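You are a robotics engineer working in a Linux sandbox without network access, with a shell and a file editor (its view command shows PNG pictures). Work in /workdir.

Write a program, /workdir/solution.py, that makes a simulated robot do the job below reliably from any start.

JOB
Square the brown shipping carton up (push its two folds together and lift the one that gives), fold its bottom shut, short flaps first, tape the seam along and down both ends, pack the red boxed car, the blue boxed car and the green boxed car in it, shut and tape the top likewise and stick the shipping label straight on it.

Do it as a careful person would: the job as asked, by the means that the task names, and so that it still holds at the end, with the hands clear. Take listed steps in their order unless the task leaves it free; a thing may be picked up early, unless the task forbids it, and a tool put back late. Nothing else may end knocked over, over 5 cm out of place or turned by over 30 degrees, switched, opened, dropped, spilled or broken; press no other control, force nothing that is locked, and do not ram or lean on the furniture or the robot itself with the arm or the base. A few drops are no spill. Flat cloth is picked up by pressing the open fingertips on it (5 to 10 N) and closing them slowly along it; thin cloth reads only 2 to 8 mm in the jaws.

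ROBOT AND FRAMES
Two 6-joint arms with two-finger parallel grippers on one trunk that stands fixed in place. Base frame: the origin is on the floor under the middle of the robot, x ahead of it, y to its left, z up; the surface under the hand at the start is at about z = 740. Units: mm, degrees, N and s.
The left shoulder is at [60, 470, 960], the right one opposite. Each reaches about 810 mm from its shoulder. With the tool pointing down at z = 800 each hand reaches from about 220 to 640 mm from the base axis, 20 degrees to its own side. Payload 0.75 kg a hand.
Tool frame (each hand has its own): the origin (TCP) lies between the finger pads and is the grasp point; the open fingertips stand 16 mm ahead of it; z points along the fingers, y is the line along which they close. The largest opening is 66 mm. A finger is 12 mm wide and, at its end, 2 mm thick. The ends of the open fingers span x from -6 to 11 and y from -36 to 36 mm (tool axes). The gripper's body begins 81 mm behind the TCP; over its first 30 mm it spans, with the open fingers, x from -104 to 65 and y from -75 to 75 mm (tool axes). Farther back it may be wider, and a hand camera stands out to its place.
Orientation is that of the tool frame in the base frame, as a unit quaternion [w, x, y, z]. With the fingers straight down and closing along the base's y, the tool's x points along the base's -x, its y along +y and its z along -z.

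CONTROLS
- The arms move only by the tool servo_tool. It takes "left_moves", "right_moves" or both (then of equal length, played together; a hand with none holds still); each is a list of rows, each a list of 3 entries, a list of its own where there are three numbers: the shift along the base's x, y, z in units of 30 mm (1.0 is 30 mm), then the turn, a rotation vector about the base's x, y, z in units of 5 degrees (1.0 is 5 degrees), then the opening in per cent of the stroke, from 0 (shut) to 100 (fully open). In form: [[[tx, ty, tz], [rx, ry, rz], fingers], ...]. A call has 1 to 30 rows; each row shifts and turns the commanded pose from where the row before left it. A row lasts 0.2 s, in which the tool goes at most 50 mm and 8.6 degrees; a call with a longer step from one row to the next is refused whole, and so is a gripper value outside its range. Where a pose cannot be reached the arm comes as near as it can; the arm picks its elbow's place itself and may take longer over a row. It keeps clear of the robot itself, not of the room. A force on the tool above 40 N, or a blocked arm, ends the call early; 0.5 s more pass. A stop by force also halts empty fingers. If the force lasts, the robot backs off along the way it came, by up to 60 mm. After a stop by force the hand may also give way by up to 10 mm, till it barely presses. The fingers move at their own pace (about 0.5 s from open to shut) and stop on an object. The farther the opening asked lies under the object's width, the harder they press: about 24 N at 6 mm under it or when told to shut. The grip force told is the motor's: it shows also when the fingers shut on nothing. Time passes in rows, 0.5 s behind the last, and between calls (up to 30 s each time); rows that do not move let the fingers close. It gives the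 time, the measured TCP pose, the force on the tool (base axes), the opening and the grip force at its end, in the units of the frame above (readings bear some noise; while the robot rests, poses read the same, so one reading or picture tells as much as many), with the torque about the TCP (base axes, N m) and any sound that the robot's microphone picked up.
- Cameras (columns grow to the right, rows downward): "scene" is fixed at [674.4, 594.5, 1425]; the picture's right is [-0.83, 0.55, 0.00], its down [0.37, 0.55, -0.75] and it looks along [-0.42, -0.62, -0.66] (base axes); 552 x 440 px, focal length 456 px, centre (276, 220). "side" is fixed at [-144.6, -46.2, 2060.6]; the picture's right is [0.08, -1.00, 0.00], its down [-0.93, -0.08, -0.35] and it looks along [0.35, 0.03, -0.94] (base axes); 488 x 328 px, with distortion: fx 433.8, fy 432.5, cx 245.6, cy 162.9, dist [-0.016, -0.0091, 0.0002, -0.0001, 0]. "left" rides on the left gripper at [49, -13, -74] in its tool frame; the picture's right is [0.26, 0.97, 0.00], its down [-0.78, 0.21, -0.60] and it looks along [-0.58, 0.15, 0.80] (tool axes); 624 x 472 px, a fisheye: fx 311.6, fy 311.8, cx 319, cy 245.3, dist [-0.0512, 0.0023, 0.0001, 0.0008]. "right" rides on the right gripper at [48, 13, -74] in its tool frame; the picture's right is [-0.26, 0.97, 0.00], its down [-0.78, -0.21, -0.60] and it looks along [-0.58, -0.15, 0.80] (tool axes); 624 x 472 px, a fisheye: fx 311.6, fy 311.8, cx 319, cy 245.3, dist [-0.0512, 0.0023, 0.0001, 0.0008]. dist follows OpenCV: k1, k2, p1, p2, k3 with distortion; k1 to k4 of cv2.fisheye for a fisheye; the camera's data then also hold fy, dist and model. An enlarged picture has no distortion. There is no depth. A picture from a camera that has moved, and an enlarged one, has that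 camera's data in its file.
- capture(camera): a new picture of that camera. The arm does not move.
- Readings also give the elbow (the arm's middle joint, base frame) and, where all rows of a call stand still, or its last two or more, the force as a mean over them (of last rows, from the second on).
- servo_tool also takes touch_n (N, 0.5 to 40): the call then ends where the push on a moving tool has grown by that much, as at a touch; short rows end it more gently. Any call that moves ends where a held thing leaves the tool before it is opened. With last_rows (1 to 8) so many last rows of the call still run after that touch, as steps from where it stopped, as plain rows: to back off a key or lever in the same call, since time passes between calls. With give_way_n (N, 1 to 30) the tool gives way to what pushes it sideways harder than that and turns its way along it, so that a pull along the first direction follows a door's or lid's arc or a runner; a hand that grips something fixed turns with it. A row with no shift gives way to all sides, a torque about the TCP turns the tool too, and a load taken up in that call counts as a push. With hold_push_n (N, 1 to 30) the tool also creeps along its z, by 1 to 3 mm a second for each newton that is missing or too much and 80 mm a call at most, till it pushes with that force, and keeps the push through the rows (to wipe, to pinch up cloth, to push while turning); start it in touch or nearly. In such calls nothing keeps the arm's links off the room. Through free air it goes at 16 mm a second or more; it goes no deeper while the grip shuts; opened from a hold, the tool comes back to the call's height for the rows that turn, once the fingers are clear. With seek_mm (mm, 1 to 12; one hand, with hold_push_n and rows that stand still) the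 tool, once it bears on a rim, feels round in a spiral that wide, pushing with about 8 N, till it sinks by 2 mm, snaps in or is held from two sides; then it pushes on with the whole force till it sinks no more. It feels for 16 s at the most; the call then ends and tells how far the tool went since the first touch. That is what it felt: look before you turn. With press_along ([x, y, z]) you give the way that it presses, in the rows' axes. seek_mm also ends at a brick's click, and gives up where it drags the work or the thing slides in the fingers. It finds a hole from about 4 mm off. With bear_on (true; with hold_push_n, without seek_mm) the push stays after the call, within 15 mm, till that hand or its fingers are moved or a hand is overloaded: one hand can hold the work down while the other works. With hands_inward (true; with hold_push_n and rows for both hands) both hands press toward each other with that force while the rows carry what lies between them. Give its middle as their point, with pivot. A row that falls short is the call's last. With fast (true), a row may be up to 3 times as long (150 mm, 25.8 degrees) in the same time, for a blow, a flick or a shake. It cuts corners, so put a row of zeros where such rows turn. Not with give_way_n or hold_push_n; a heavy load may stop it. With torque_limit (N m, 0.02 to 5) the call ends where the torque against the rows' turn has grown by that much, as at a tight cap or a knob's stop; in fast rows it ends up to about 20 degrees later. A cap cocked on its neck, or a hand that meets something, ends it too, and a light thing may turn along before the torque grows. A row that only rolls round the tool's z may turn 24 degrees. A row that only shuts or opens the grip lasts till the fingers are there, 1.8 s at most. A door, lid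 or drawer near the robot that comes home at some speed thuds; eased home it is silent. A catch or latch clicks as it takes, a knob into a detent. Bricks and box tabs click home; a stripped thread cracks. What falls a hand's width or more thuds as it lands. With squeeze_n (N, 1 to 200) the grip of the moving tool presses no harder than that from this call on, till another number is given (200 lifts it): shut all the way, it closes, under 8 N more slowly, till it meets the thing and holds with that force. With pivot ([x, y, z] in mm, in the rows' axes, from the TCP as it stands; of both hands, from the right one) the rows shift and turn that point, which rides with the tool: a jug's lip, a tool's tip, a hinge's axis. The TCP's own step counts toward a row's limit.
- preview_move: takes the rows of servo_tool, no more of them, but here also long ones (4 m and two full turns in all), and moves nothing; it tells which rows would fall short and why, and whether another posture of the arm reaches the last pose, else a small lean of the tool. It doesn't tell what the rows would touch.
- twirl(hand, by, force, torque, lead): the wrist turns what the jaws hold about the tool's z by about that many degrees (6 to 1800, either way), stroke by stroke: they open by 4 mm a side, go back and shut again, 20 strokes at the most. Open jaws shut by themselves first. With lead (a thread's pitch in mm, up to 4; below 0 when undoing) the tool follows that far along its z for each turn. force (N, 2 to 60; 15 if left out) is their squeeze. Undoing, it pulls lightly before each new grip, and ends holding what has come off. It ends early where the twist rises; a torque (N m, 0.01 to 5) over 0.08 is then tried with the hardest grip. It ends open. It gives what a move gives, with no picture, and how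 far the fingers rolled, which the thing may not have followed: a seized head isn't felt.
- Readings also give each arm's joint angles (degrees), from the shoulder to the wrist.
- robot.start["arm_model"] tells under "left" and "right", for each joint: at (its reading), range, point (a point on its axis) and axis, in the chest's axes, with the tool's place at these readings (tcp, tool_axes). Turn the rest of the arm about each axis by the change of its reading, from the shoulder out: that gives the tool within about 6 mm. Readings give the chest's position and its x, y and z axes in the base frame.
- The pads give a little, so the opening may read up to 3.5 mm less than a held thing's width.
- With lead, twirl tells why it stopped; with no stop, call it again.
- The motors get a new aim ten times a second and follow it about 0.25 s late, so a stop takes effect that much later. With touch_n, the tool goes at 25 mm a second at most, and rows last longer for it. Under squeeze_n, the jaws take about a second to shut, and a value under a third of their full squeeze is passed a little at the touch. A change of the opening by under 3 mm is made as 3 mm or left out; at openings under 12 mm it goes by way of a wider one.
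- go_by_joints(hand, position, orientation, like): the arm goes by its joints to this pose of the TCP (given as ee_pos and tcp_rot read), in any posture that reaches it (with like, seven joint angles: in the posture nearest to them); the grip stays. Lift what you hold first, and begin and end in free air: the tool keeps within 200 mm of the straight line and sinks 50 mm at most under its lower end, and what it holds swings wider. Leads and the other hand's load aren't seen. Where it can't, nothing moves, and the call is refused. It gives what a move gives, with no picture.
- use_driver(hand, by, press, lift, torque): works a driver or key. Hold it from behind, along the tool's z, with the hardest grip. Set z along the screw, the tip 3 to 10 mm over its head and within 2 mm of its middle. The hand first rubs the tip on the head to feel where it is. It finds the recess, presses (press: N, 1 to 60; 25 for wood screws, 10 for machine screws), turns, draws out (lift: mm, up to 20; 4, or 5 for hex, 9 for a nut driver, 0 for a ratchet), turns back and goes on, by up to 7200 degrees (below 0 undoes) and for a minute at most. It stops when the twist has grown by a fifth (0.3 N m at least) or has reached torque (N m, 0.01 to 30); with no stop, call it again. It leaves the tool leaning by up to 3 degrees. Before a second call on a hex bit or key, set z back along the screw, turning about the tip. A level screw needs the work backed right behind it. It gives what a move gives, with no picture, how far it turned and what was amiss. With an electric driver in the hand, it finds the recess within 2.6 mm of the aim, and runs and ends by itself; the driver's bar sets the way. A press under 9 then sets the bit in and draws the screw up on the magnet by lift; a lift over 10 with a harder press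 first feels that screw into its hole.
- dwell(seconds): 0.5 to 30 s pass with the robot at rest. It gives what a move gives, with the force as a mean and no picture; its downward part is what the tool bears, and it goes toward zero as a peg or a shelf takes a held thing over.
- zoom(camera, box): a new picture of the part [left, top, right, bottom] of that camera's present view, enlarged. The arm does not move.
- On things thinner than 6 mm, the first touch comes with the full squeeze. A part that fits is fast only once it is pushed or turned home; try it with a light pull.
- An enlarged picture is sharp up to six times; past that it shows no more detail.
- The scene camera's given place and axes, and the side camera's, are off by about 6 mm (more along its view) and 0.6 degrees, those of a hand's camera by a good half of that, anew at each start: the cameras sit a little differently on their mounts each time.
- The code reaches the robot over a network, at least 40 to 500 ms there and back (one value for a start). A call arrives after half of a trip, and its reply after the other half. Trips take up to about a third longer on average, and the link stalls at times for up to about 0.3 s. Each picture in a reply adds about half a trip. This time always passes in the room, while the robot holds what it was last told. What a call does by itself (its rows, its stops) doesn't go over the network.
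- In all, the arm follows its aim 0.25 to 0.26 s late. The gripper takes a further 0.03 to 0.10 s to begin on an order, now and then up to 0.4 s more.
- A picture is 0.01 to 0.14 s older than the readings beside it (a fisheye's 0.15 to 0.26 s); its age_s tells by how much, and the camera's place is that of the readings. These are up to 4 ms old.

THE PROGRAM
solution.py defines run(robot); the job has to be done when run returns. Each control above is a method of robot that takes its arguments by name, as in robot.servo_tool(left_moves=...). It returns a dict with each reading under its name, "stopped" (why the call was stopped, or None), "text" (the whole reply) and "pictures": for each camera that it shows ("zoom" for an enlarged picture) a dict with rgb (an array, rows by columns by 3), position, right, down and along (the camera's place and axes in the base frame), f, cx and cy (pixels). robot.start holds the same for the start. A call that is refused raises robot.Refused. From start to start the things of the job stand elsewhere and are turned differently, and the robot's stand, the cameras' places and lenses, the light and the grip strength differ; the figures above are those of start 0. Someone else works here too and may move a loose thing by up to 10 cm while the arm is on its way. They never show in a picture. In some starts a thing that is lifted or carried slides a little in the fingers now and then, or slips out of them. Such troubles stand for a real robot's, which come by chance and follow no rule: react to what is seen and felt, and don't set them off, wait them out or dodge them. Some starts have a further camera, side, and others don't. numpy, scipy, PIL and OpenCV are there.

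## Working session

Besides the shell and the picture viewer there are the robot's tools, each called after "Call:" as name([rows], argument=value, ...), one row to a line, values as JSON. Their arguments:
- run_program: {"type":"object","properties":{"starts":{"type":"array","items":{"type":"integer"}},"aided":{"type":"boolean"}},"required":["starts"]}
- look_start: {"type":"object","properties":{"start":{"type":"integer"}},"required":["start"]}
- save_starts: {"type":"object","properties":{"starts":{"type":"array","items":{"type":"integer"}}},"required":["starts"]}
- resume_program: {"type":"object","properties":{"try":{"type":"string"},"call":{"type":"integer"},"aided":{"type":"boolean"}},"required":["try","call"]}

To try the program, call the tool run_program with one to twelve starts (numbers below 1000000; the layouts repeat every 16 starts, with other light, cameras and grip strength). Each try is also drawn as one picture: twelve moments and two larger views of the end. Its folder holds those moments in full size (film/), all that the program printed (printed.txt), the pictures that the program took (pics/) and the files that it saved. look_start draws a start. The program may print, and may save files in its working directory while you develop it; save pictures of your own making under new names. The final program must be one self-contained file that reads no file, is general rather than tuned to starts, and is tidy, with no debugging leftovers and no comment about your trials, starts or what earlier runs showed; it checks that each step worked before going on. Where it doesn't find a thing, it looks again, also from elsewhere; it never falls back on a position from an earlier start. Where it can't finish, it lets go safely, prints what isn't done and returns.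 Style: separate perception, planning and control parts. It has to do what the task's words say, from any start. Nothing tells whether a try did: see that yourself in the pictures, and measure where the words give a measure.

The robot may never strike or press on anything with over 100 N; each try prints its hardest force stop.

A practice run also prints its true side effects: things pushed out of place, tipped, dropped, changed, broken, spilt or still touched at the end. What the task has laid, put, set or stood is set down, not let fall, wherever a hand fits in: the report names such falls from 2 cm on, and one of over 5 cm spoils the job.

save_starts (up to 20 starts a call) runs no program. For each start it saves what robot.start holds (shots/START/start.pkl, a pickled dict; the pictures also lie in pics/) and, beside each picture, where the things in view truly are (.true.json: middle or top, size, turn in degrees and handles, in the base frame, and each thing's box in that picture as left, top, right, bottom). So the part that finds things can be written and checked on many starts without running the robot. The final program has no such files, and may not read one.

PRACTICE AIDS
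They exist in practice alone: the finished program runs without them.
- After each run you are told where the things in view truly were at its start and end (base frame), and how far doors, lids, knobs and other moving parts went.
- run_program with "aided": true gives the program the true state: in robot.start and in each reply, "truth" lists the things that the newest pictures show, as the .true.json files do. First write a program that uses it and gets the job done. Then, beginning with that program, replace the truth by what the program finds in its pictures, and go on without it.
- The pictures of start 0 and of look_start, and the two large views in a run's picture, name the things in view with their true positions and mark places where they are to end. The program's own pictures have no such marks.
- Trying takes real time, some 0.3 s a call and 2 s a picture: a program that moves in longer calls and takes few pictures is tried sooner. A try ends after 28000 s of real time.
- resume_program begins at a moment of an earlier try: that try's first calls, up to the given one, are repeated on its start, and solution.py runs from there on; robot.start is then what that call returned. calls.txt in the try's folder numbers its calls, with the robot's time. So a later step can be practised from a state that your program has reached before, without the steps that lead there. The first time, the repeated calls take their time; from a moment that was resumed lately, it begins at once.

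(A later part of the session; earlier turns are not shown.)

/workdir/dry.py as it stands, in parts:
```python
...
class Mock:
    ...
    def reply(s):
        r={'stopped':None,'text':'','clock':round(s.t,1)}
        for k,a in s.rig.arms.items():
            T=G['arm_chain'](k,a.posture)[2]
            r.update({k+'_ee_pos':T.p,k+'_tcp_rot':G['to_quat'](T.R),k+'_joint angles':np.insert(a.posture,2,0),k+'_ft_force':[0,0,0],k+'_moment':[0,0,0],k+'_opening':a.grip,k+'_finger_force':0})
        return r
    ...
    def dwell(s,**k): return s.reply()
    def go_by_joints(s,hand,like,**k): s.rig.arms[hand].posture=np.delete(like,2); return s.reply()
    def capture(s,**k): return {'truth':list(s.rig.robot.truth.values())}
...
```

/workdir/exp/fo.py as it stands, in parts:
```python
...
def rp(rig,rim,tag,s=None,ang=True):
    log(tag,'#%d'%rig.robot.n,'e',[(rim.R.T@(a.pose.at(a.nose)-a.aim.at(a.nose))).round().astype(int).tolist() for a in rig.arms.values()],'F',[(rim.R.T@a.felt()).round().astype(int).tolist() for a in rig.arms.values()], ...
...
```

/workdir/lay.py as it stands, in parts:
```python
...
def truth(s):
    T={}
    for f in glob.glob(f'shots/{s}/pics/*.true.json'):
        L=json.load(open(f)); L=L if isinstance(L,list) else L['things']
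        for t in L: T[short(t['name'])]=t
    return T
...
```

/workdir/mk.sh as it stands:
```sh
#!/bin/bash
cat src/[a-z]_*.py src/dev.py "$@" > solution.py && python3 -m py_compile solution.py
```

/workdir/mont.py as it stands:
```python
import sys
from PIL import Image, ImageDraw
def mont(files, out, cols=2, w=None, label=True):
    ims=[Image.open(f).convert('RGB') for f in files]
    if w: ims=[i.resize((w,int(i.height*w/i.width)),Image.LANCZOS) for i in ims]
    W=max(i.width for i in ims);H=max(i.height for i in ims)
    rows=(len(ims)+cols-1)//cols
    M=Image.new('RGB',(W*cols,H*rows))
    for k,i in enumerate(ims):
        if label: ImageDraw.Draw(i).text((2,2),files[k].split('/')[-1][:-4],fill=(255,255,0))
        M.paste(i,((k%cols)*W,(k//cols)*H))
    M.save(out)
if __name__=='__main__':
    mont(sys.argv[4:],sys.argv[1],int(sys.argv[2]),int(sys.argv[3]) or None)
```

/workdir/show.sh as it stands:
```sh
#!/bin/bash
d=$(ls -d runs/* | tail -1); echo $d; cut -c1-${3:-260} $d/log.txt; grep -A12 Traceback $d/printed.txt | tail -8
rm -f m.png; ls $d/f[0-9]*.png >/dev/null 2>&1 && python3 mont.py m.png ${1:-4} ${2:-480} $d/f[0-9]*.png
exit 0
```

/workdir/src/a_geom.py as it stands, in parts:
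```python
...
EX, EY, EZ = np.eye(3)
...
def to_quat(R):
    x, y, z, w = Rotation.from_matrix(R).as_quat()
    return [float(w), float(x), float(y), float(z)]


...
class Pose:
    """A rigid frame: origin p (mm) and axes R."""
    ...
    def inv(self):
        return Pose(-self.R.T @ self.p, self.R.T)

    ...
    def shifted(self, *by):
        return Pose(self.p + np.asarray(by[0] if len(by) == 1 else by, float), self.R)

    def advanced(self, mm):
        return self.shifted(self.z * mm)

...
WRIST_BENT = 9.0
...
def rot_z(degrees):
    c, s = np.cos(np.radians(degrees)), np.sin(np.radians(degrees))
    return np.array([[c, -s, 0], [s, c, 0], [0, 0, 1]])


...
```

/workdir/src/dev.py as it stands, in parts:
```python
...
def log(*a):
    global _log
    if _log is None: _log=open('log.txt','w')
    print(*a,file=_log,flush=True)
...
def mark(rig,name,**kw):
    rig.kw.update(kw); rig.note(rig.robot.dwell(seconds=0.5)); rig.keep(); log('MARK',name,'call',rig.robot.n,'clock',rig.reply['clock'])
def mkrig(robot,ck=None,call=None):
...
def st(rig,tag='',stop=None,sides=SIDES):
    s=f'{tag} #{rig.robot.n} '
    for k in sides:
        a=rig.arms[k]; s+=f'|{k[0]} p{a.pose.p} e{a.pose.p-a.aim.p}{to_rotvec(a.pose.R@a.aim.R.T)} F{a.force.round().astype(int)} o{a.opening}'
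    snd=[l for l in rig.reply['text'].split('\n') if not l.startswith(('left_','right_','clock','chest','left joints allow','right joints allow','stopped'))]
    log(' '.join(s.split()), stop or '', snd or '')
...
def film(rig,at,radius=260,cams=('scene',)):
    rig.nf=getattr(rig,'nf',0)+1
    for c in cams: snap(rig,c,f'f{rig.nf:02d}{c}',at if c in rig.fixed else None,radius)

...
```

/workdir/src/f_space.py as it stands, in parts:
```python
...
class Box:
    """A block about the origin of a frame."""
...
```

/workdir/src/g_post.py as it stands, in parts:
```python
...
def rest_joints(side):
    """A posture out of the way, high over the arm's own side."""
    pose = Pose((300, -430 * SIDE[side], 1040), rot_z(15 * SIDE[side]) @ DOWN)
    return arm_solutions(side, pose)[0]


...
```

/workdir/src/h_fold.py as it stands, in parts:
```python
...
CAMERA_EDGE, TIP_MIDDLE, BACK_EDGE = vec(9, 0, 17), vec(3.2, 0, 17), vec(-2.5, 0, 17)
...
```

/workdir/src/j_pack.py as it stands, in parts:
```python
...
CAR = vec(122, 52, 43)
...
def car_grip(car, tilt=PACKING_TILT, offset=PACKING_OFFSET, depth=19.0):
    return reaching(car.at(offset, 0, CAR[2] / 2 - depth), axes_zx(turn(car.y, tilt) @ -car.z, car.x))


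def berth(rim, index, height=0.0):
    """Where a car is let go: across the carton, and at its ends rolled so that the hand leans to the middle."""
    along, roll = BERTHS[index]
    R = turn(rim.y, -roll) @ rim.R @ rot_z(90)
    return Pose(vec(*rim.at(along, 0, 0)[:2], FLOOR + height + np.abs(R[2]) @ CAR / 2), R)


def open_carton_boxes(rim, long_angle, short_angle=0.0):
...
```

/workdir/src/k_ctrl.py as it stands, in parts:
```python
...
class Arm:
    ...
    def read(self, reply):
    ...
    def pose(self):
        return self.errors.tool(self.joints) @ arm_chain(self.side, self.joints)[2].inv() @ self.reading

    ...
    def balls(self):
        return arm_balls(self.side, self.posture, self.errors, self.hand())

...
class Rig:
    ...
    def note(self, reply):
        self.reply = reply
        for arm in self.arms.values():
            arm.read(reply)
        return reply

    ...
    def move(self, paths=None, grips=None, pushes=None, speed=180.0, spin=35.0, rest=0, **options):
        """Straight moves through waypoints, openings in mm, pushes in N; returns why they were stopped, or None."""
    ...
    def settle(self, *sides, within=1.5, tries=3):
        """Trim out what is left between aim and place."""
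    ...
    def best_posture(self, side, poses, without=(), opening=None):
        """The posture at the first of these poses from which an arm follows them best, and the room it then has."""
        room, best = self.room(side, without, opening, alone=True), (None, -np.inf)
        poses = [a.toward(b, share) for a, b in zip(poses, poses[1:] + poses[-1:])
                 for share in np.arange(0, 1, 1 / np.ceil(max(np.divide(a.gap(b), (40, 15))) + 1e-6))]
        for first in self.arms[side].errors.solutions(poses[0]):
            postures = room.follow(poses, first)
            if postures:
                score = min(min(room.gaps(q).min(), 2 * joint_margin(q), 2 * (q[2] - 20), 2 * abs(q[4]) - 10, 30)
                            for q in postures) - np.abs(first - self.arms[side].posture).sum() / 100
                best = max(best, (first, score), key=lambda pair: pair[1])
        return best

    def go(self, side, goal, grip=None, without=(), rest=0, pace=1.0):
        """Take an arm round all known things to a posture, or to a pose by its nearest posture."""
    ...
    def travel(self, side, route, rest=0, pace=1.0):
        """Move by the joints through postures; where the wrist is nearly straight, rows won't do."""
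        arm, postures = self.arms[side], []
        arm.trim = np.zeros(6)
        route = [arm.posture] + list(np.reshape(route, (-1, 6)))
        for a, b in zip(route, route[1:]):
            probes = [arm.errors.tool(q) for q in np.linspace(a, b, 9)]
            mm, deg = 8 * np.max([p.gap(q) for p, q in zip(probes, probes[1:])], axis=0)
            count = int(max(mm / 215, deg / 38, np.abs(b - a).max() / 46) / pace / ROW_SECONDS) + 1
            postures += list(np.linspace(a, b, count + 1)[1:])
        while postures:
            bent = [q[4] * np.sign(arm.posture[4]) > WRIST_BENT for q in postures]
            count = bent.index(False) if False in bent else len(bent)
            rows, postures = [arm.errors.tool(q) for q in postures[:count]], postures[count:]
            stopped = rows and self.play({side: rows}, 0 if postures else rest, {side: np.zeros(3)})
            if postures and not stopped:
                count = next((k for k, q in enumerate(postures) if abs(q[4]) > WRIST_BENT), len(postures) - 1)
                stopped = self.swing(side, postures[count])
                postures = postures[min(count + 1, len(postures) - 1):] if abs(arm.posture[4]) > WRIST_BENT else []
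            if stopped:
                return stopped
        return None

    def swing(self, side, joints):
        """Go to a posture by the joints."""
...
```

```bash
cd /workdir && sed -i 's/BERTHS = .*/BERTHS = ((54.0, 25.0), (-54.0, -25.0), (0.0, 0.0))/' src/j_pack.py && cat >> exp/fo.py <<'EOF'
def tcar(rig,name):
    for c in ('side','scene','left'):
        rig.robot.capture(camera=c); t=rig.robot.fresh.get(name+' boxed car')
        if t: break
    t=rig.robot.truth[name+' boxed car']; log('   ',name,t['centre'],t['yaw'],t.get('tilt')); return Pose(t['centre'],rot_z(t['yaw']))
EOF
cat > exp/e46.py <<'EOF'
def run(robot):
    rig=mkrig(robot,'067_start1',382); rim=rig.kw['rim']; L,R=rig.left,rig.right; L.nose=R.nose=TIP_MIDDLE
    rig.things.pop('carton'); rig.things.update(open_carton_boxes(rim,-20))
    rig.go('right',rest_joints('right'))
    for k,name in enumerate(('red','blue','green')):
        C=tcar(rig,name); key=name+' boxed car'; best=(None,-99,None)
        for flip in (0,180):
            c=C@Pose(R=rot_z(flip)); P=car_grip(c); q,sc=rig.best_posture('left',[P.advanced(-60),P,P.shifted(0,0,80)],(key,'table'),66)
            if sc>best[1]: best=(q,sc,c)
        q,sc,c=best; P=car_grip(c); log('plan',name,q,sc)
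        rig.go('left',q,grip=66,rest=2); rig.settle('left',within=1); film(rig,c.p,120,('left',))
        s=rig.move({'left':P},speed=60,rest=1); rig.settle('left'); rig.move(grips={'left':40},rest=3); st(rig,'grip',s,('left',))
        rig.things.pop(key); held=P.inv()@c; L.burden=Box(held,CAR).balls(); L.load=(0.1,held.p)
        rig.move({'left':P.shifted(0,0,80)},speed=80,rest=1); st(rig,'lift',s,('left',)); tcar(rig,name); film(rig,c.p,120,('left',))
        path=[car_grip(berth(rim,k,h)) for h in (190,100,20,0)]
        q,sc=rig.best_posture('left',path,('table',),56); log('plan',q,sc); rig.go('left',q,rest=2); rig.settle('left')
        s=rig.move({'left':path[1]},speed=100,rest=2); rig.settle('left'); rp(rig,rim,'over',s,False); tcar(rig,name); log('    want',berth(rim,k,100).p)
        s=rig.move({'left':path[2]},speed=60,rest=2); rig.settle('left'); rp(rig,rim,'low',s,False)
        s=rig.move({'left':path[3]},pushes={'left':-2*EZ},speed=30,rest=2); rp(rig,rim,'down',s,False); film(rig,rim.p,150,('left',))
        L.load=None; L.burden=L.burden[:0]; s=rig.move(grips={'left':63},pushes={'left':0*EZ},rest=2); rp(rig,rim,'open',s,False)
        s=rig.move({'left':[L.aim.advanced(-25),car_grip(berth(rim,k,120))]},speed=80,rest=1); rp(rig,rim,'out',s); tcar(rig,name); film(rig,rim.p,150,('left',))
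    mark(rig,'packed')
EOF
./mk.sh exp/sq.py exp/fo.py exp/e46.py && python3 dry.py
```

```text
plan red [   7.5   10.   132.5 -132.2  -26.7   94. ] 26.090965736244662
  WARN t=14 left [  11.   22.  129. -115.  -21.   78.] red boxed car -8
plan [ 53.5  32.5  65.  -13.1  46.6 -22.9] 5.099458529020823
plan blue [21.7 50.2 59.4 -4.4 42.1  8. ] 13.783310431850014
  WARN t=39 left [22. 63. 45. -4. 44.  8.] blue boxed car -8
plan [ 48.   39.2  53.2  33.1  75.2 -25.9] 8.28362618014389
plan green [  1.8  34.4  89.5  31.6  54.9 -94.6] 28.427544482089704
  WARN t=64 left [  5.  41.  88.  35.  49. -96.] green boxed car -7
plan [ 50.7  35.4  58.3  12.2  61.6 -28.3] 8.163513071185637
dry ok 81 s
```

Call:
resume_program(try="067_start1", call=382, aided=true)

```text
start 1: the program crashed; ended at 599 s after 15 calls; force stops 0; side effects: ship red is still touched; picture: runs/068_start1/film.png
truly, at the start (base frame, mm): brown shipping carton middle [495.0, 66.0, 742.0], turned -103.0 degrees; red boxed car middle [405.0, 366.0, 761.0], turned -53.0 degrees; brown shipping carton inside top [449.0, 76.0, 816.0], turned -103.0 degrees; blue boxed car middle [659.0, 246.0, 761.0], turned -18.0 degrees; green boxed car middle [543.0, 375.0, 761.0], turned -80.0 degrees; shipping label middle [643.0, -376.0, 815.0], turned -59.0 degrees; brown shipping carton left bottom flap middle [417.0, 112.0, 748.0], turned to 0.0 degrees (shut 90.0, open 0.0); brown shipping carton back bottom flap middle [375.0, -56.0, 751.0], turned to 0.0 degrees (shut 90.0, open 0.0); brown shipping carton front bottom flap middle [407.0, 86.0, 742.0], turned to 0.0 degrees (shut 90.0, open 0.0); brown shipping carton left wall middle [501.0, 93.0, 748.0], turned to 2.0 degrees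 (shut 90.0, open 0.0); brown shipping carton back wall middle [463.0, -75.0, 751.0], turned to 178.0 degrees (shut 90.0, open 0.0); brown shipping carton left top flap middle [585.0, 74.0, 748.0], turned to 0.0 degrees (shut 90.0, open 0.0); brown shipping carton front top flap middle [583.0, 46.0, 742.0], turned to 0.0 degrees (shut 90.0, open 0.0); brown shipping carton back top flap middle [551.0, -95.0, 751.0], turned to 0.0 degrees (shut 90.0, open 0.0)
truly, at the end (base frame, mm): brown shipping carton middle [423.0, -62.0, 795.0], turned -168.0 degrees; red boxed car middle [529.0, 294.0, 910.0], turned -58.0 degrees; brown shipping carton inside top [407.0, 11.0, 748.0], turned -168.0 degrees; blue boxed car middle [659.0, 246.0, 761.0], turned -18.0 degrees; green boxed car middle [543.0, 375.0, 761.0], turned -80.0 degrees; shipping label middle [643.0, -376.0, 815.0], turned -59.0 degrees; brown shipping carton back top flap middle [388.0, 96.0, 883.0], turned to -20.9 degrees (shut 90.0, open 0.0); brown shipping carton left top flap middle [506.0, 33.0, 881.0], turned to 0.0 degrees (shut 90.0, open 0.0); brown shipping carton back wall middle [391.0, 83.0, 795.0], turned to 90.3 degrees (shut 90.0, open 0.0); brown shipping carton left wall middle [506.0, 33.0, 795.0], turned to 89.7 degrees (shut 90.0, open 0.0); red tape gun middle [403.0, -349.0, 769.0], turned -69.0 degrees; brown shipping carton left bottom flap middle [470.0, 25.0, 745.0], turned to 89.8 degrees (shut 90.0, open 0.0); brown shipping carton back bottom flap middle [399.0, 47.0, 742.0], turned to 90.0 degrees (shut 90.0, open 0.0); guide pillar middle [405.0, -595.0, 775.0], turned -90.0 degrees; brown shipping carton front top flap middle [426.0, -74.0, 883.0], turned to -20.2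 degrees (shut 90.0, open 0.0); guide pillar middle [405.0, -655.0, 775.0], turned -90.0 degrees
truly, parts that move: brown shipping carton left bottom flap turns from 90 (shut) to 0 (open) degrees: 0 at the start, 0 to 90 on the way, 89.8 at the end; brown shipping carton back bottom flap turns from 90 (shut) to 0 (open) degrees: 0 at the start, 0 to 90.3 on the way, 90 at the end; brown shipping carton front bottom flap turns from 90 (shut) to 0 (open) degrees: 0 at the start, 0 to 90.2 on the way, 90.1 at the end; brown shipping carton left wall turns from 90 (shut) to 0 (open) degrees: 2 at the start, 2 to 89.8 on the way, 89.7 at the end; brown shipping carton back wall turns from 90 (shut) to 0 (open) degrees: 178 at the start, 90.2 to 178 on the way, 90.3 at the end; brown shipping carton left top flap turns from 90 (shut) to 0 (open) degrees: 0 at the start, 0 to 0 on the way, 0 at the end; brown shipping carton front top flap turns from 90 (shut) to 0 (open) degrees: 0 at the start, -44.2 to 0.6 on the way, -20.2 at the end; brown shipping carton back top flap turns from 90 (shut) to 0 (open) degrees: 0 at the start, -45.3 to 1.5 on the way, -20.9 at the end
Traceback (most recent call last):
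  File "solution.py", line 1368, in run
    q,sc=rig.best_posture('left',path,('table',),56); log('plan',q,sc); rig.go('left',q,rest=2); rig.settle('left')
                                                                        ~~~~~~^^^^^^^^^^^^^^^^^
  File "solution.py", line 1179, in go
    def go(s,*a,**k): s.keep(); return Rig.go(s,*a,**k)
                                       ~~~~~~^^^^^^^^^^
  File "solution.py", line 1019, in go
    stopped = self.travel(side, route, rest, pace)
  File "solution.py", line 1040, in travel
    stopped = self.swing(side, postures[count])
  File "solution.py", line 1049, in swing
    stopped = self.note(self.robot.go_by_joints(
                        ~~~~~~~~~~~~~~~~~~~~~~~^
  File "solution.py", line 1146, in g
    r=f(**kw); s.n+=1; s.take(r); return r
Refused: it found no way there; nothing moved
```

```bash
cd /workdir && ./show.sh 4 460 200
```

```text
runs/068_start1
    red [405.0, 366.0, 761.0] -53.0 0
plan red [   7.5   10.   132.5 -132.2  -26.7   94. ] 26.090965736244662
grip #392 |l p[426.6 339. 780.5] e[ 1.8 -0.7 0.5][ 0.1 -0.5 -0. ] F[-7 2 4] o50.1  
lift #393 |l p[424.5 338.6 859.6] e[-0.3 -1.2 -0.4][ 0. 0.1 -0.6] F[-1 0 -8] o50.1  
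    red [405.0, 367.0, 841.0] -53.0 1
plan [ 53.5  32.5  65.  -13.1  46.6 -22.9] 5.099458529020823
  File "solution.py", line 1368, in run
    q,sc=rig.best_posture('left',path,('table',),56); log('plan',q,sc); rig.go('left',q,rest=2); rig.settle('left')
                                                                        ~~~~~~^^^^^^^^^^^^^^^^^
  File "solution.py", line 1179, in go
    def go(s,*a,**k): s.keep(); return Rig.go(s,*a,**k)
                                       ~~~~~~^^^^^^^^^^
  File "solution.py", line 1019, in go
    stopped = self.travel(side, route, rest, pace)
```

View /workdir/m.png

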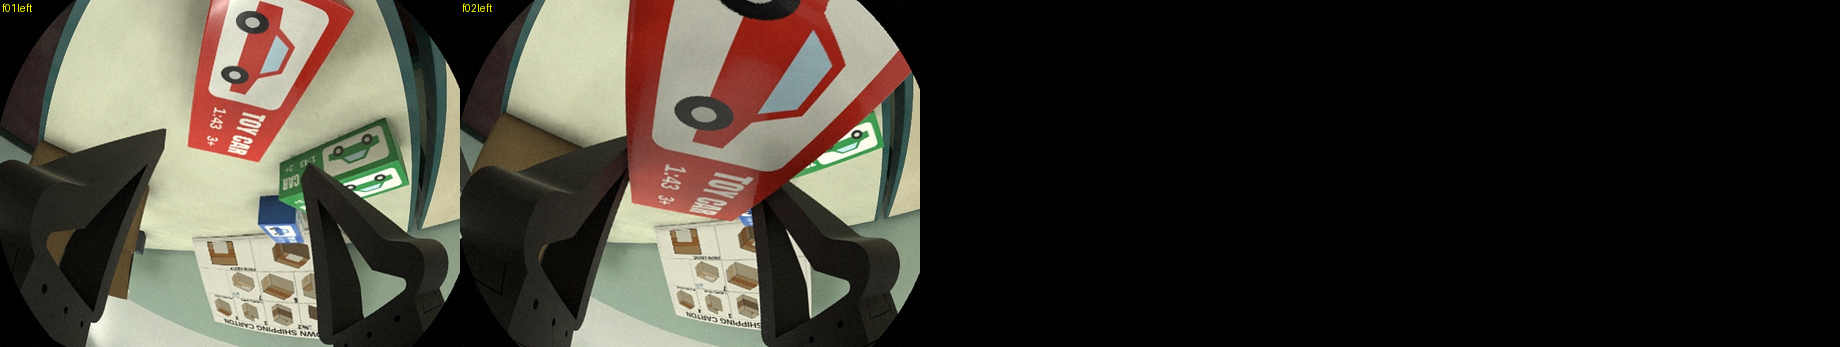

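```bash
cd /workdir && tail -4 runs/068_start1/calls.txt | cut -c1-600; grep -h go_by_joints runs/0*/calls.txt | cut -c1-250 | sort | uniq | head -12; sed -i 's/def go_by_joints(s,hand,like,\*\*k): /def go_by_joints(s,hand,like,**k): print("  swing",hand,G["nearest_joints"](hand,s.rig.arms[hand].reading,s.rig.arms[hand].posture).round(),np.delete(like,2).round()); /' dry.py; python3 dry.py
```

```text
393 596.6 s servo_tool
394 596.8 s capture
395 596.9 s capture
396 598.7 s servo_tool
1 1.2 s go_by_joints
1 1.4 s go_by_joints
100 126.6 s go_by_joints
100 129.0 s go_by_joints
103 130.3 s go_by_joints
103 132.4 s go_by_joints
106 134.0 s go_by_joints
106 135.9 s go_by_joints
109 138.0 s go_by_joints
109 140.2 s go_by_joints
109 192.1 s go_by_joints
111 168.2 s go_by_joints
plan red [   7.5   10.   132.5 -132.2  -26.7   94. ] 26.090965736244662
  swing left [ 22.  14. 109. -81.  12. 115.] [  13.   12.  123. -112.  -11.  102.]
  WARN t=14 left [  11.   22.  129. -115.  -21.   78.] red boxed car -8
plan [ 53.5  32.5  65.  -13.1  46.6 -22.9] 5.099458529020823
  swing left [  20.   13.  112. -116.  -12.   82.] [ 30.  19.  94. -83.   9.  48.]
plan blue [21.7 50.2 59.4 -4.4 42.1  8. ] 13.783310431850014
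  WARN t=39 left [22. 63. 45. -4. 44.  8.] blue boxed car -8
plan [ 48.   39.2  53.2  33.1  75.2 -25.9] 8.28362618014389
plan green [  1.8  34.4  89.5  31.6  54.9 -94.6] 28.427544482089704
  WARN t=64 left [  5.  41.  88.  35.  49. -96.] green boxed car -7
plan [ 50.7  35.4  58.3  12.2  61.6 -28.3] 8.163513071185637
dry ok 81 s
```

```bash
cd /workdir && python3 - <<'EOF'
s=open('src/k_ctrl.py').read()
s=s.replace("""                            for q in postures) - np.abs(first - self.arms[side].posture).sum() / 100
""","""                            for q in postures)
                score -= np.abs(first - self.arms[side].posture).sum() / 100 + 12 * (first[4] < 0)
""")
s=s.replace("""                count = next((k for k, q in enumerate(postures) if abs(q[4]) > WRIST_BENT), len(postures) - 1)
                stopped = self.swing(side, postures[count])
""","""                beyond = [k for k, q in enumerate(postures) if abs(q[4]) > WRIST_BENT] or [len(postures) - 1]
                for count in beyond[:9:2]:
                    stopped = self.swing(side, postures[count])
                    if stopped != "refused":
                        break
""")
s=s.replace("""        stopped = self.note(self.robot.go_by_joints(
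            hand=side, position=pose.p.tolist(), orientation=to_quat(pose.R),
            like=np.insert(joints, 2, 0.0).tolist()))["stopped"]
""","""        try:
            stopped = self.note(self.robot.go_by_joints(
                hand=side, position=pose.p.tolist(), orientation=to_quat(pose.R),
                like=np.insert(joints, 2, 0.0).tolist()))["stopped"]
        except self.robot.Refused:
            return "refused"
""")
open('src/k_ctrl.py','w').write(s)
EOF
./mk.sh exp/sq.py exp/fo.py exp/e46.py && python3 dry.py
```

```text
plan red [ 24.6  29.6  98.5 -15.8  76.8 160.5] 25.29656367467805
  WARN t=10 left [ 23.  33. 106. -18.  66. 162.] red boxed car -8
plan [ 53.5  32.5  65.  -13.1  46.6 -22.9] 6.7963283452766445
plan blue [21.7 50.2 59.4 -4.4 42.1  8. ] 13.783310431850014
  WARN t=40 left [22. 63. 45. -4. 44.  8.] blue boxed car -8
plan [ 48.   39.2  53.2  33.1  75.2 -25.9] 8.28362618014389
plan green [  1.8  34.4  89.5  31.6  54.9 -94.6] 28.427544482089704
  WARN t=65 left [  5.  41.  88.  35.  49. -96.] green boxed car -7
plan [ 50.7  35.4  58.3  12.2  61.6 -28.3] 8.163513071185637
dry ok 82 s
```

Call:
resume_program(try="067_start1", call=382, aided=true)

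```text
start 1: the program ran to its end; ended at 698 s after 88 calls; force stops 2, the hardest at 40 N; side effects: none; picture: runs/069_start1/film.png
truly, at the start (base frame, mm): brown shipping carton middle [495.0, 66.0, 742.0], turned -103.0 degrees; red boxed car middle [405.0, 366.0, 761.0], turned -53.0 degrees; brown shipping carton inside top [449.0, 76.0, 816.0], turned -103.0 degrees; blue boxed car middle [659.0, 246.0, 761.0], turned -18.0 degrees; green boxed car middle [543.0, 375.0, 761.0], turned -80.0 degrees; shipping label middle [643.0, -376.0, 815.0], turned -59.0 degrees; brown shipping carton left bottom flap middle [417.0, 112.0, 748.0], turned to 0.0 degrees (shut 90.0, open 0.0); brown shipping carton back bottom flap middle [375.0, -56.0, 751.0], turned to 0.0 degrees (shut 90.0, open 0.0); brown shipping carton front bottom flap middle [407.0, 86.0, 742.0], turned to 0.0 degrees (shut 90.0, open 0.0); brown shipping carton left wall middle [501.0, 93.0, 748.0], turned to 2.0 degrees (shut 90.0, open 0.0); brown shipping carton back wall middle [463.0, -75.0, 751.0], turned to 178.0 degrees (shut 90.0, open 0.0); brown shipping carton left top flap middle [585.0, 74.0, 748.0], turned to 0.0 degrees (shut 90.0, open 0.0); brown shipping carton front top flap middle [583.0, 46.0, 742.0], turned to 0.0 degrees (shut 90.0, open 0.0); brown shipping carton back top flap middle [551.0, -95.0, 751.0], turned to 0.0 degrees (shut 90.0, open 0.0)
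truly, at the end (base frame, mm): brown shipping carton middle [435.0, -76.0, 795.0], turned -167.0 degrees; red boxed car middle [474.0, 12.0, 769.0], turned 99.0 degrees; brown shipping carton inside top [418.0, -4.0, 748.0], turned -167.0 degrees; blue boxed car middle [364.0, -14.0, 769.0], turned -75.0 degrees; green boxed car middle [424.0, -22.0, 804.0], turned -77.0 degrees; shipping label middle [643.0, -376.0, 815.0], turned -59.0 degrees; brown shipping carton front top flap middle [438.0, -89.0, 883.0], turned to -20.2 degrees (shut 90.0, open 0.0); brown shipping carton right top flap middle [319.0, -28.0, 881.0], turned to 1.3 degrees (shut 90.0, open 0.0); brown shipping carton left top flap middle [516.0, 20.0, 881.0], turned to 0.0 degrees (shut 90.0, open 0.0); brown shipping carton back top flap middle [397.0, 81.0, 883.0], turned to -20.9 degrees (shut 90.0, open 0.0); brown shipping carton back wall middle [400.0, 68.0, 795.0], turned to 90.3 degrees (shut 90.0, open 0.0); brown shipping carton right wall middle [318.0, -28.0, 795.0], turned to 89.7 degrees (shut 90.0, open 0.0); brown shipping carton left wall middle [516.0, 20.0, 795.0], turned to 89.7 degrees (shut 90.0, open 0.0); brown shipping carton front bottom flap middle [426.0, -40.0, 742.0], turned to 89.9 degrees (shut 90.0, open 0.0); brown shipping carton right bottom flap middle [354.0, -19.0, 745.0], turned to 89.7 degrees (shut 90.0, open 0.0); brown shipping carton back bottom flap middle [409.0, 32.0, 742.0], turned to 90.0 degrees (shut 90.0, open 0.0)
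truly, parts that move: brown shipping carton left bottom flap turns from 90 (shut) to 0 (open) degrees: 0 at the start, 0 to 89.8 on the way, 89.7 at the end; brown shipping carton back bottom flap turns from 90 (shut) to 0 (open) degrees: 0 at the start, 0 to 90 on the way, 90 at the end; brown shipping carton front bottom flap turns from 90 (shut) to 0 (open) degrees: 0 at the start, 0 to 90.1 on the way, 89.9 at the end; brown shipping carton left wall turns from 90 (shut) to 0 (open) degrees: 2 at the start, 2 to 89.7 on the way, 89.7 at the end; brown shipping carton back wall turns from 90 (shut) to 0 (open) degrees: 178 at the start, 90.3 to 178 on the way, 90.3 at the end; brown shipping carton left top flap turns from 90 (shut) to 0 (open) degrees: 0 at the start, 0 to 0 on the way, 0 at the end; brown shipping carton front top flap turns from 90 (shut) to 0 (open) degrees: 0 at the start, -20.2 to 0 on the way, -20.2 at the end; brown shipping carton back top flap turns from 90 (shut) to 0 (open) degrees: 0 at the start, -20.9 to 0 on the way, -20.9 at the end
```

```bash
cd /workdir && ./show.sh 4 460 200
```

```text
runs/069_start1
    red [405.0, 366.0, 761.0] -53.0 0
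plan red [ 24.6  29.6  98.5 -15.8  76.8 160.5] 25.29656367467805
grip #394 |l p[385.3 393.7 780.3] e[0. 1.5 0.3][-0. 0.1 0.3] F[ 8 -3 -1] o50.1  
lift #395 |l p[384.2 392.5 859.9] e[-1. 0.3 -0.1][-0.1 0.1 0.3] F[ 2 0 -8] o50.1  
    red [406.0, 364.0, 841.0] -54.0 0
plan [ 53.5  32.5  65.  -13.1  46.6 -22.9] 6.7963283452766445
over #405 e [[-1, 1, -1], [-1, -1, 0]] F [[0, 0, 3], [2, 0, 0]] ft [10, 1] gap 317  
    red [461.0, 27.0, 875.0] 100.0 25
    want [460.   23.9 878.1]
low #407 e [[0, 0, 1], [-1, -1, 0]] F [[1, -2, 2], [3, 0, 0]] ft [3, 2] gap 350  
down #408 e [[-1, 1, 0], [-1, -1, 0]] F [[0, 0, -5], [3, 0, 0]] ft [8, 1] gap 358  
open #410 e [[1, 2, -1], [-2, -1, 0]] F [[-1, 2, 5], [3, 0, 0]] ft [6, 1] gap 358  
out #411 e [[0, 0, -2], [-2, -1, 0]] F [[0, 0, 2], [2, 0, 0]] ft [7, 2] gap 311  
     bbf=90 btf=-20.9 fbf=90.1 ftf=-20.2 lbf=89.7 lw=89.7 rtf=1.3 carton[423, -60, 795] y-167 t90
    red [464.0, 27.0, 769.0] 98.0 0
    blue [659.0, 246.0, 761.0] -18.0 0
plan blue [21.7 50.2 59.4 -4.4 42.1  8. ] 13.783310431850014
grip #422 |l p[690.7 235.1 779.8] e[ 0.5 -0.7 -0.2][ 0.1 -0.2 -0.2] F[-12 5 3] o50.1  
lift #423 |l p[689.9 235.9 856.6] e[-0.3 0.1 -3.4][-0.1 -0.1 -0.2] F[ 1 -1 -8] o50.1  
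    blue [659.0, 247.0, 838.0] -18.0 0
plan [ 48.   39.2  53.2  33.1  75.2 -25.9] 8.28362618014389
over #433 e [[1, 1, -1], [-2, -1, 0]] F [[0, -2, -2], [2, 1, 0]] ft [13, 1] gap 328  
    blue [357.0, 4.0, 876.0] -76.0 26
    want [354.3   1.5 878.1]
low #436 e [[1, 0, 0], [-2, -1, 0]] F [[0, 0, -2], [2, 1, 0]] ft [4, 0] gap 361  
down #437 e [[1, 0, 2], [-2, -1, 0]] F [[-1, 1, 0], [2, 1, 0]] ft [6, 0] gap 369  
open #439 e [[0, 0, 0], [-2, -1, 0]] F [[0, -1, -1], [2, 1, 0]] ft [4, 0] gap 369  
out #440 e [[1, 0, -3], [-2, -1, 0]] F [[0, 1, 0], [2, 1, 0]] ft [5, 1] gap 322  
     bbf=90 btf=-20.9 fbf=90 ftf=-20.2 lw=89.7 rbf=89.7 rtf=1.3 carton[423, -60, 795] y-167 t90
    blue [353.0, 2.0, 769.0] -76.0 0
    green [543.0, 375.0, 761.0] -80.0 0
plan green [  1.8  34.4  89.5  31.6  54.9 -94.6] 28.427544482089704
grip #452 |l p[548.3 342.7 779. ] e[-0.5 0. -1. ][0.2 0. 0.1] F[-10 1 3] o50.1  
lift #453 |l p[548.5 341.5 860.5] e[-0.2 -1.1 0.4][-0. 0.3 0.2] F[ 0 0 -7] o51.0  
    green [546.0, 355.0, 803.0] -74.0 55
plan [ 50.7  35.4  58.3  12.2  61.6 -28.3] 8.163513071185637
over #459 e [[1, 0, 0], [-2, -1, 0]] F [[-1, 1, 2], [2, 1, 0]] ft [4, 1] gap 321  
    green [413.0, -6.0, 831.0] -75.0 56
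    want [407.2  12.7 869.1]
low #462 e [[0, 0, 0], [-2, -1, 0]] F [[0, 0, -1], [2, 1, 0]] ft [1, 1] gap 329  ['stops so far: 1, the hardest at 40 N']
down #463 e [[0, 0, 0], [-2, -1, 0]] F [[0, -1, 0], [2, 1, 0]] ft [5, 0] gap 329 stopped in row 14 (left hand): the force on the tool passed its limit at 40 N (the readings are from after the stop); t
open #465 e [[2, -1, 3], [-2, -1, 0]] F [[-1, 2, 5], [2, 1, 0]] ft [5, 0] gap 329  ['stops so far: 2, the hardest at 40 N']
out #466 e [[3, -4, 8], [-2, -1, 0]] F [[-2, 3, 0], [2, 1, 0]] ft [6, 0] gap 315  ['stops so far: 2, the hardest at 40 N']
     bbf=90 btf=-20.9 fbf=89.9 ftf=-20.2 lw=89.7 rbf=89.7 rtf=1.3 carton[435, -76, 795] y-167 t90
    green [424.0, -22.0, 804.0] -77.0 54
MARK packed call 470 clock 698.0
```

View /workdir/m.png

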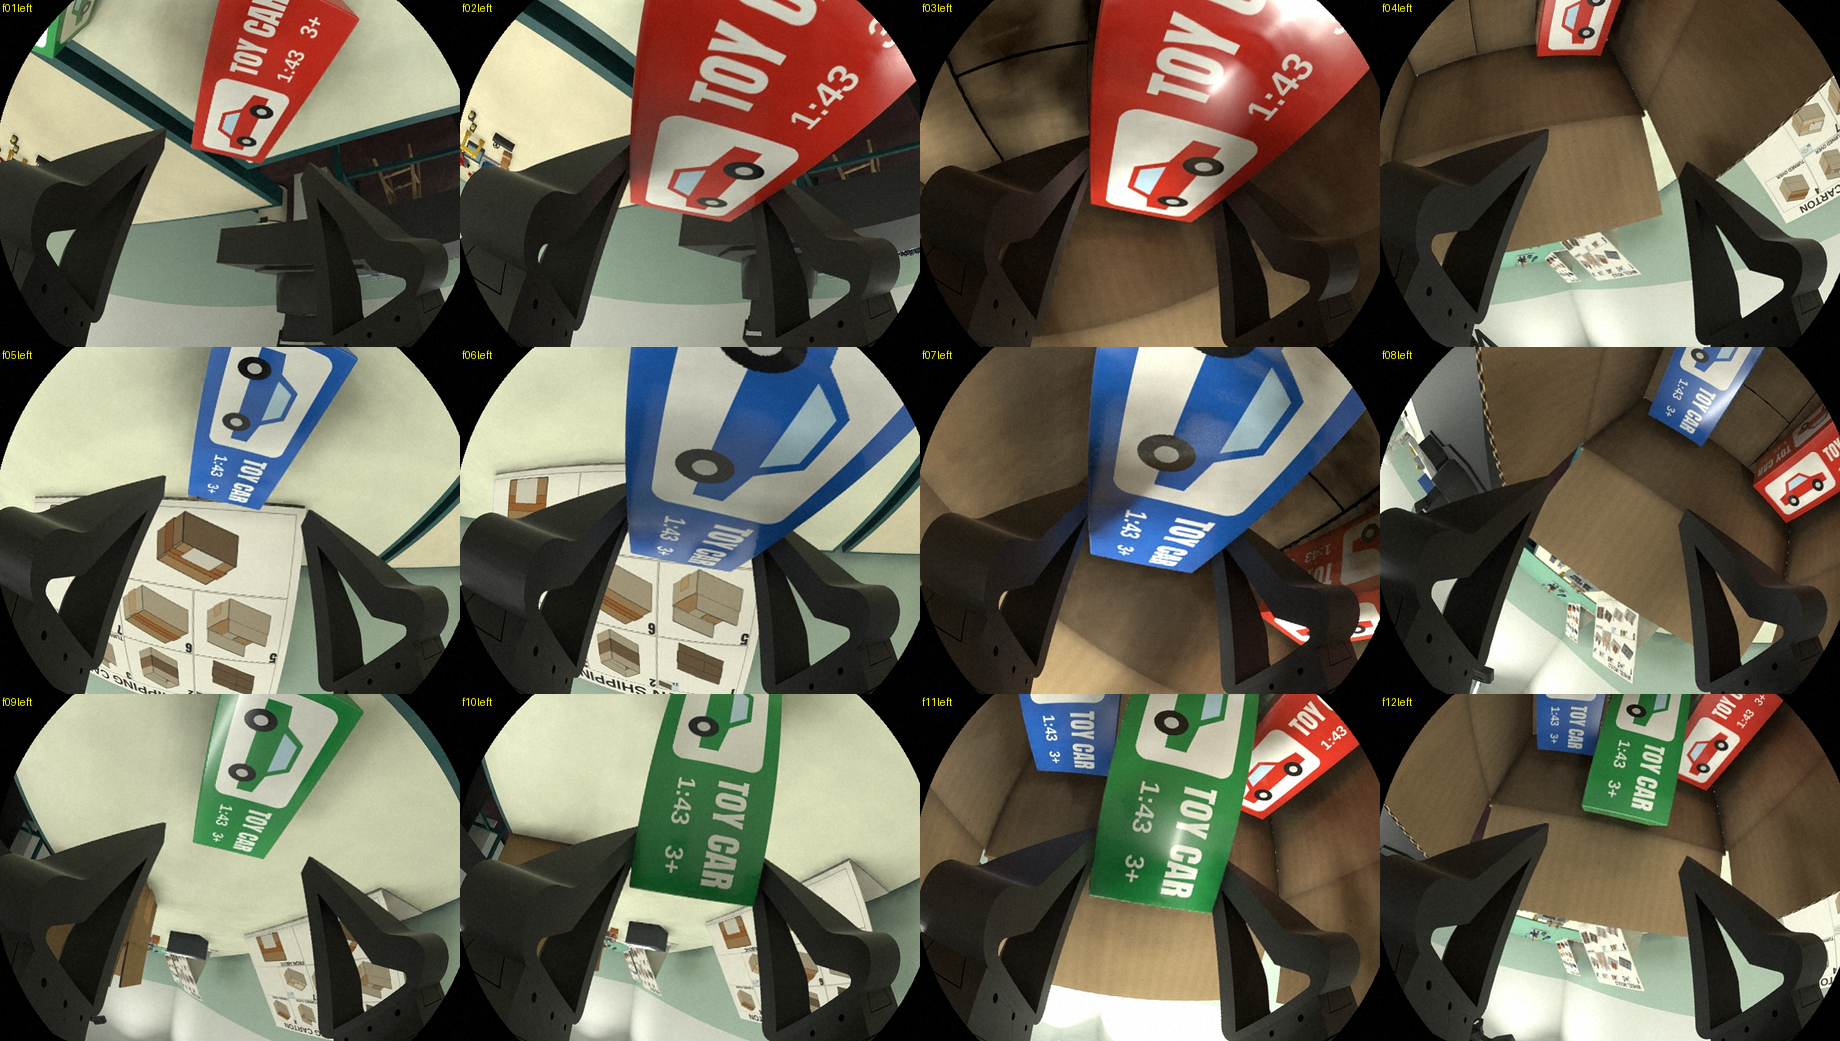

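```bash
cd /workdir && cat > exp/e47.py <<'EOF'
def run(robot):
    rig=mkrig(robot,'069_start1',451); L=rig.left; P=L.aim; log(L.grip)
    for grip in (40,40,0,0):
        rig.move(grips={'left':grip},rest=3); log('grip',L.opening,rig.reply['left_finger_force'])
        for h in (20,50,80):
            rig.move({'left':P.shifted(0,0,h)},speed=80,rest=1); log(h,L.opening,rig.reply['left_finger_force']); tcar(rig,'green')
        rig.move({'left':P},speed=40,rest=2); tcar(rig,'green'); rig.move(grips={'left':66},rest=2); C=tcar(rig,'green')
        if C.x@P.x<0: C=C@Pose(R=rot_z(180))
        P=car_grip(C); rig.move({'left':P},speed=40,rest=2)
EOF
./mk.sh exp/sq.py exp/fo.py exp/e47.py; sed -n 448,454p runs/069_start1/calls.txt
```

```text
448 669.0 s servo_tool
449 669.1 s capture
450 671.5 s servo_tool
451 672.6 s servo_tool
452 674.2 s servo_tool
453 676.1 s servo_tool
454 676.2 s capture
```

Call:
resume_program(try="069_start1", call=451, aided=true)

```text
start 1: the program ran to its end; ended at 722 s after 48 calls; force stops 0; side effects: none; picture: runs/070_start1/film.png
truly, at the start (base frame, mm): brown shipping carton middle [495.0, 66.0, 742.0], turned -103.0 degrees; red boxed car middle [405.0, 366.0, 761.0], turned -53.0 degrees; brown shipping carton inside top [449.0, 76.0, 816.0], turned -103.0 degrees; blue boxed car middle [659.0, 246.0, 761.0], turned -18.0 degrees; green boxed car middle [543.0, 375.0, 761.0], turned -80.0 degrees; shipping label middle [643.0, -376.0, 815.0], turned -59.0 degrees; brown shipping carton left bottom flap middle [417.0, 112.0, 748.0], turned to 0.0 degrees (shut 90.0, open 0.0); brown shipping carton back bottom flap middle [375.0, -56.0, 751.0], turned to 0.0 degrees (shut 90.0, open 0.0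); brown shipping carton front bottom flap middle [407.0, 86.0, 742.0], turned to 0.0 degrees (shut 90.0, open 0.0); brown shipping carton left wall middle [501.0, 93.0, 748.0], turned to 2.0 degrees (shut 90.0, open 0.0); brown shipping carton back wall middle [463.0, -75.0, 751.0], turned to 178.0 degrees (shut 90.0, open 0.0); brown shipping carton left top flap middle [585.0, 74.0, 748.0], turned to 0.0 degrees (shut 90.0, open 0.0); brown shipping carton front top flap middle [583.0, 46.0, 742.0], turned to 0.0 degrees (shut 90.0, open 0.0); brown shipping carton back top flap middle [551.0, -95.0, 751.0], turned to 0.0 degrees (shut 90.0, open 0.0)
truly, at the end (base frame, mm): brown shipping carton middle [423.0, -60.0, 795.0], turned -168.0 degrees; red boxed car middle [466.0, 29.0, 769.0], turned 96.0 degrees; brown shipping carton inside top [407.0, 12.0, 748.0], turned -168.0 degrees; blue boxed car middle [352.0, 2.0, 769.0], turned -74.0 degrees; green boxed car middle [543.0, 376.0, 761.0], turned -79.0 degrees; shipping label middle [643.0, -376.0, 815.0], turned -59.0 degrees; red tape gun middle [403.0, -349.0, 769.0], turned -69.0 degrees; brown shipping carton back wall middle [390.0, 85.0, 795.0], turned to 90.3 degrees (shut 90.0, open 0.0); brown shipping carton left wall middle [506.0, 34.0, 795.0], turned to 89.7 degrees (shut 90.0, open 0.0); brown shipping carton back top flap middle [387.0, 98.0, 883.0], turned to -20.9 degrees (shut 90.0, open 0.0); brown shipping carton left bottom flap middle [470.0, 26.0, 745.0], turned to 89.7 degrees (shut 90.0, open 0.0); brown shipping carton left top flap middle [506.0, 34.0, 881.0], turned to 0.0 degrees (shut 90.0, open 0.0); guide pillar middle [405.0, -595.0, 775.0], turned -90.0 degrees; brown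 shipping carton back bottom flap middle [398.0, 49.0, 742.0], turned to 90.0 degrees (shut 90.0, open 0.0); guide pillar middle [405.0, -655.0, 775.0], turned -90.0 degrees; cavity insert middle [485.0, -600.0, 753.0], turned 86.0 degrees
truly, parts that move: brown shipping carton left bottom flap turns from 90 (shut) to 0 (open) degrees: 0 at the start, 0 to 89.8 on the way, 89.7 at the end; brown shipping carton back bottom flap turns from 90 (shut) to 0 (open) degrees: 0 at the start, 0 to 90 on the way, 90 at the end; brown shipping carton front bottom flap turns from 90 (shut) to 0 (open) degrees: 0 at the start, 0 to 90.1 on the way, 90.1 at the end; brown shipping carton left wall turns from 90 (shut) to 0 (open) degrees: 2 at the start, 2 to 89.7 on the way, 89.7 at the end; brown shipping carton back wall turns from 90 (shut) to 0 (open) degrees: 178 at the start, 90.3 to 178 on the way, 90.3 at the end; brown shipping carton left top flap turns from 90 (shut) to 0 (open) degrees: 0 at the start, 0 to 0 on the way, 0 at the end; brown shipping carton front top flap turns from 90 (shut) to 0 (open) degrees: 0 at the start, -20.2 to 0 on the way, -20.2 at the end; brown shipping carton back top flap turns from 90 (shut) to 0 (open) degrees: 0 at the start, -20.9 to 0 on the way, -20.9 at the end
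```

```bash
cd /workdir && ./show.sh 4 460 200
```

```text
runs/070_start1
66
grip 50.1 30.7
20 50.1 31.2
    green [544.0, 375.0, 780.0] -79.0 0
50 50.1 30.8
    green [543.0, 375.0, 810.0] -80.0 0
80 50.1 31.1
    green [542.0, 375.0, 840.0] -80.0 0
    green [543.0, 375.0, 762.0] -79.0 0
    green [543.0, 374.0, 761.0] -79.0 0
grip 50.1 30.8
20 50.1 31.3
    green [542.0, 375.0, 780.0] -79.0 0
50 50.1 31.2
    green [543.0, 375.0, 809.0] -79.0 1
80 50.1 30.8
    green [543.0, 375.0, 839.0] -79.0 0
    green [544.0, 374.0, 762.0] -79.0 0
    green [543.0, 374.0, 761.0] -79.0 0
grip 50.1 30.5
20 50.1 30.2
    green [542.0, 374.0, 778.0] -79.0 1
50 50.1 30.6
    green [543.0, 375.0, 809.0] -79.0 0
80 50.1 30.3
    green [543.0, 375.0, 839.0] -79.0 0
    green [543.0, 375.0, 762.0] -79.0 0
    green [543.0, 375.0, 761.0] -79.0 0
grip 50.1 30.2
20 50.1 31.2
    green [541.0, 375.0, 779.0] -79.0 0
50 50.1 30.7
    green [543.0, 376.0, 810.0] -79.0 0
80 50.1 30.7
    green [542.0, 376.0, 839.0] -79.0 0
    green [542.0, 376.0, 762.0] -79.0 0
    green [543.0, 376.0, 761.0] -79.0 0
```

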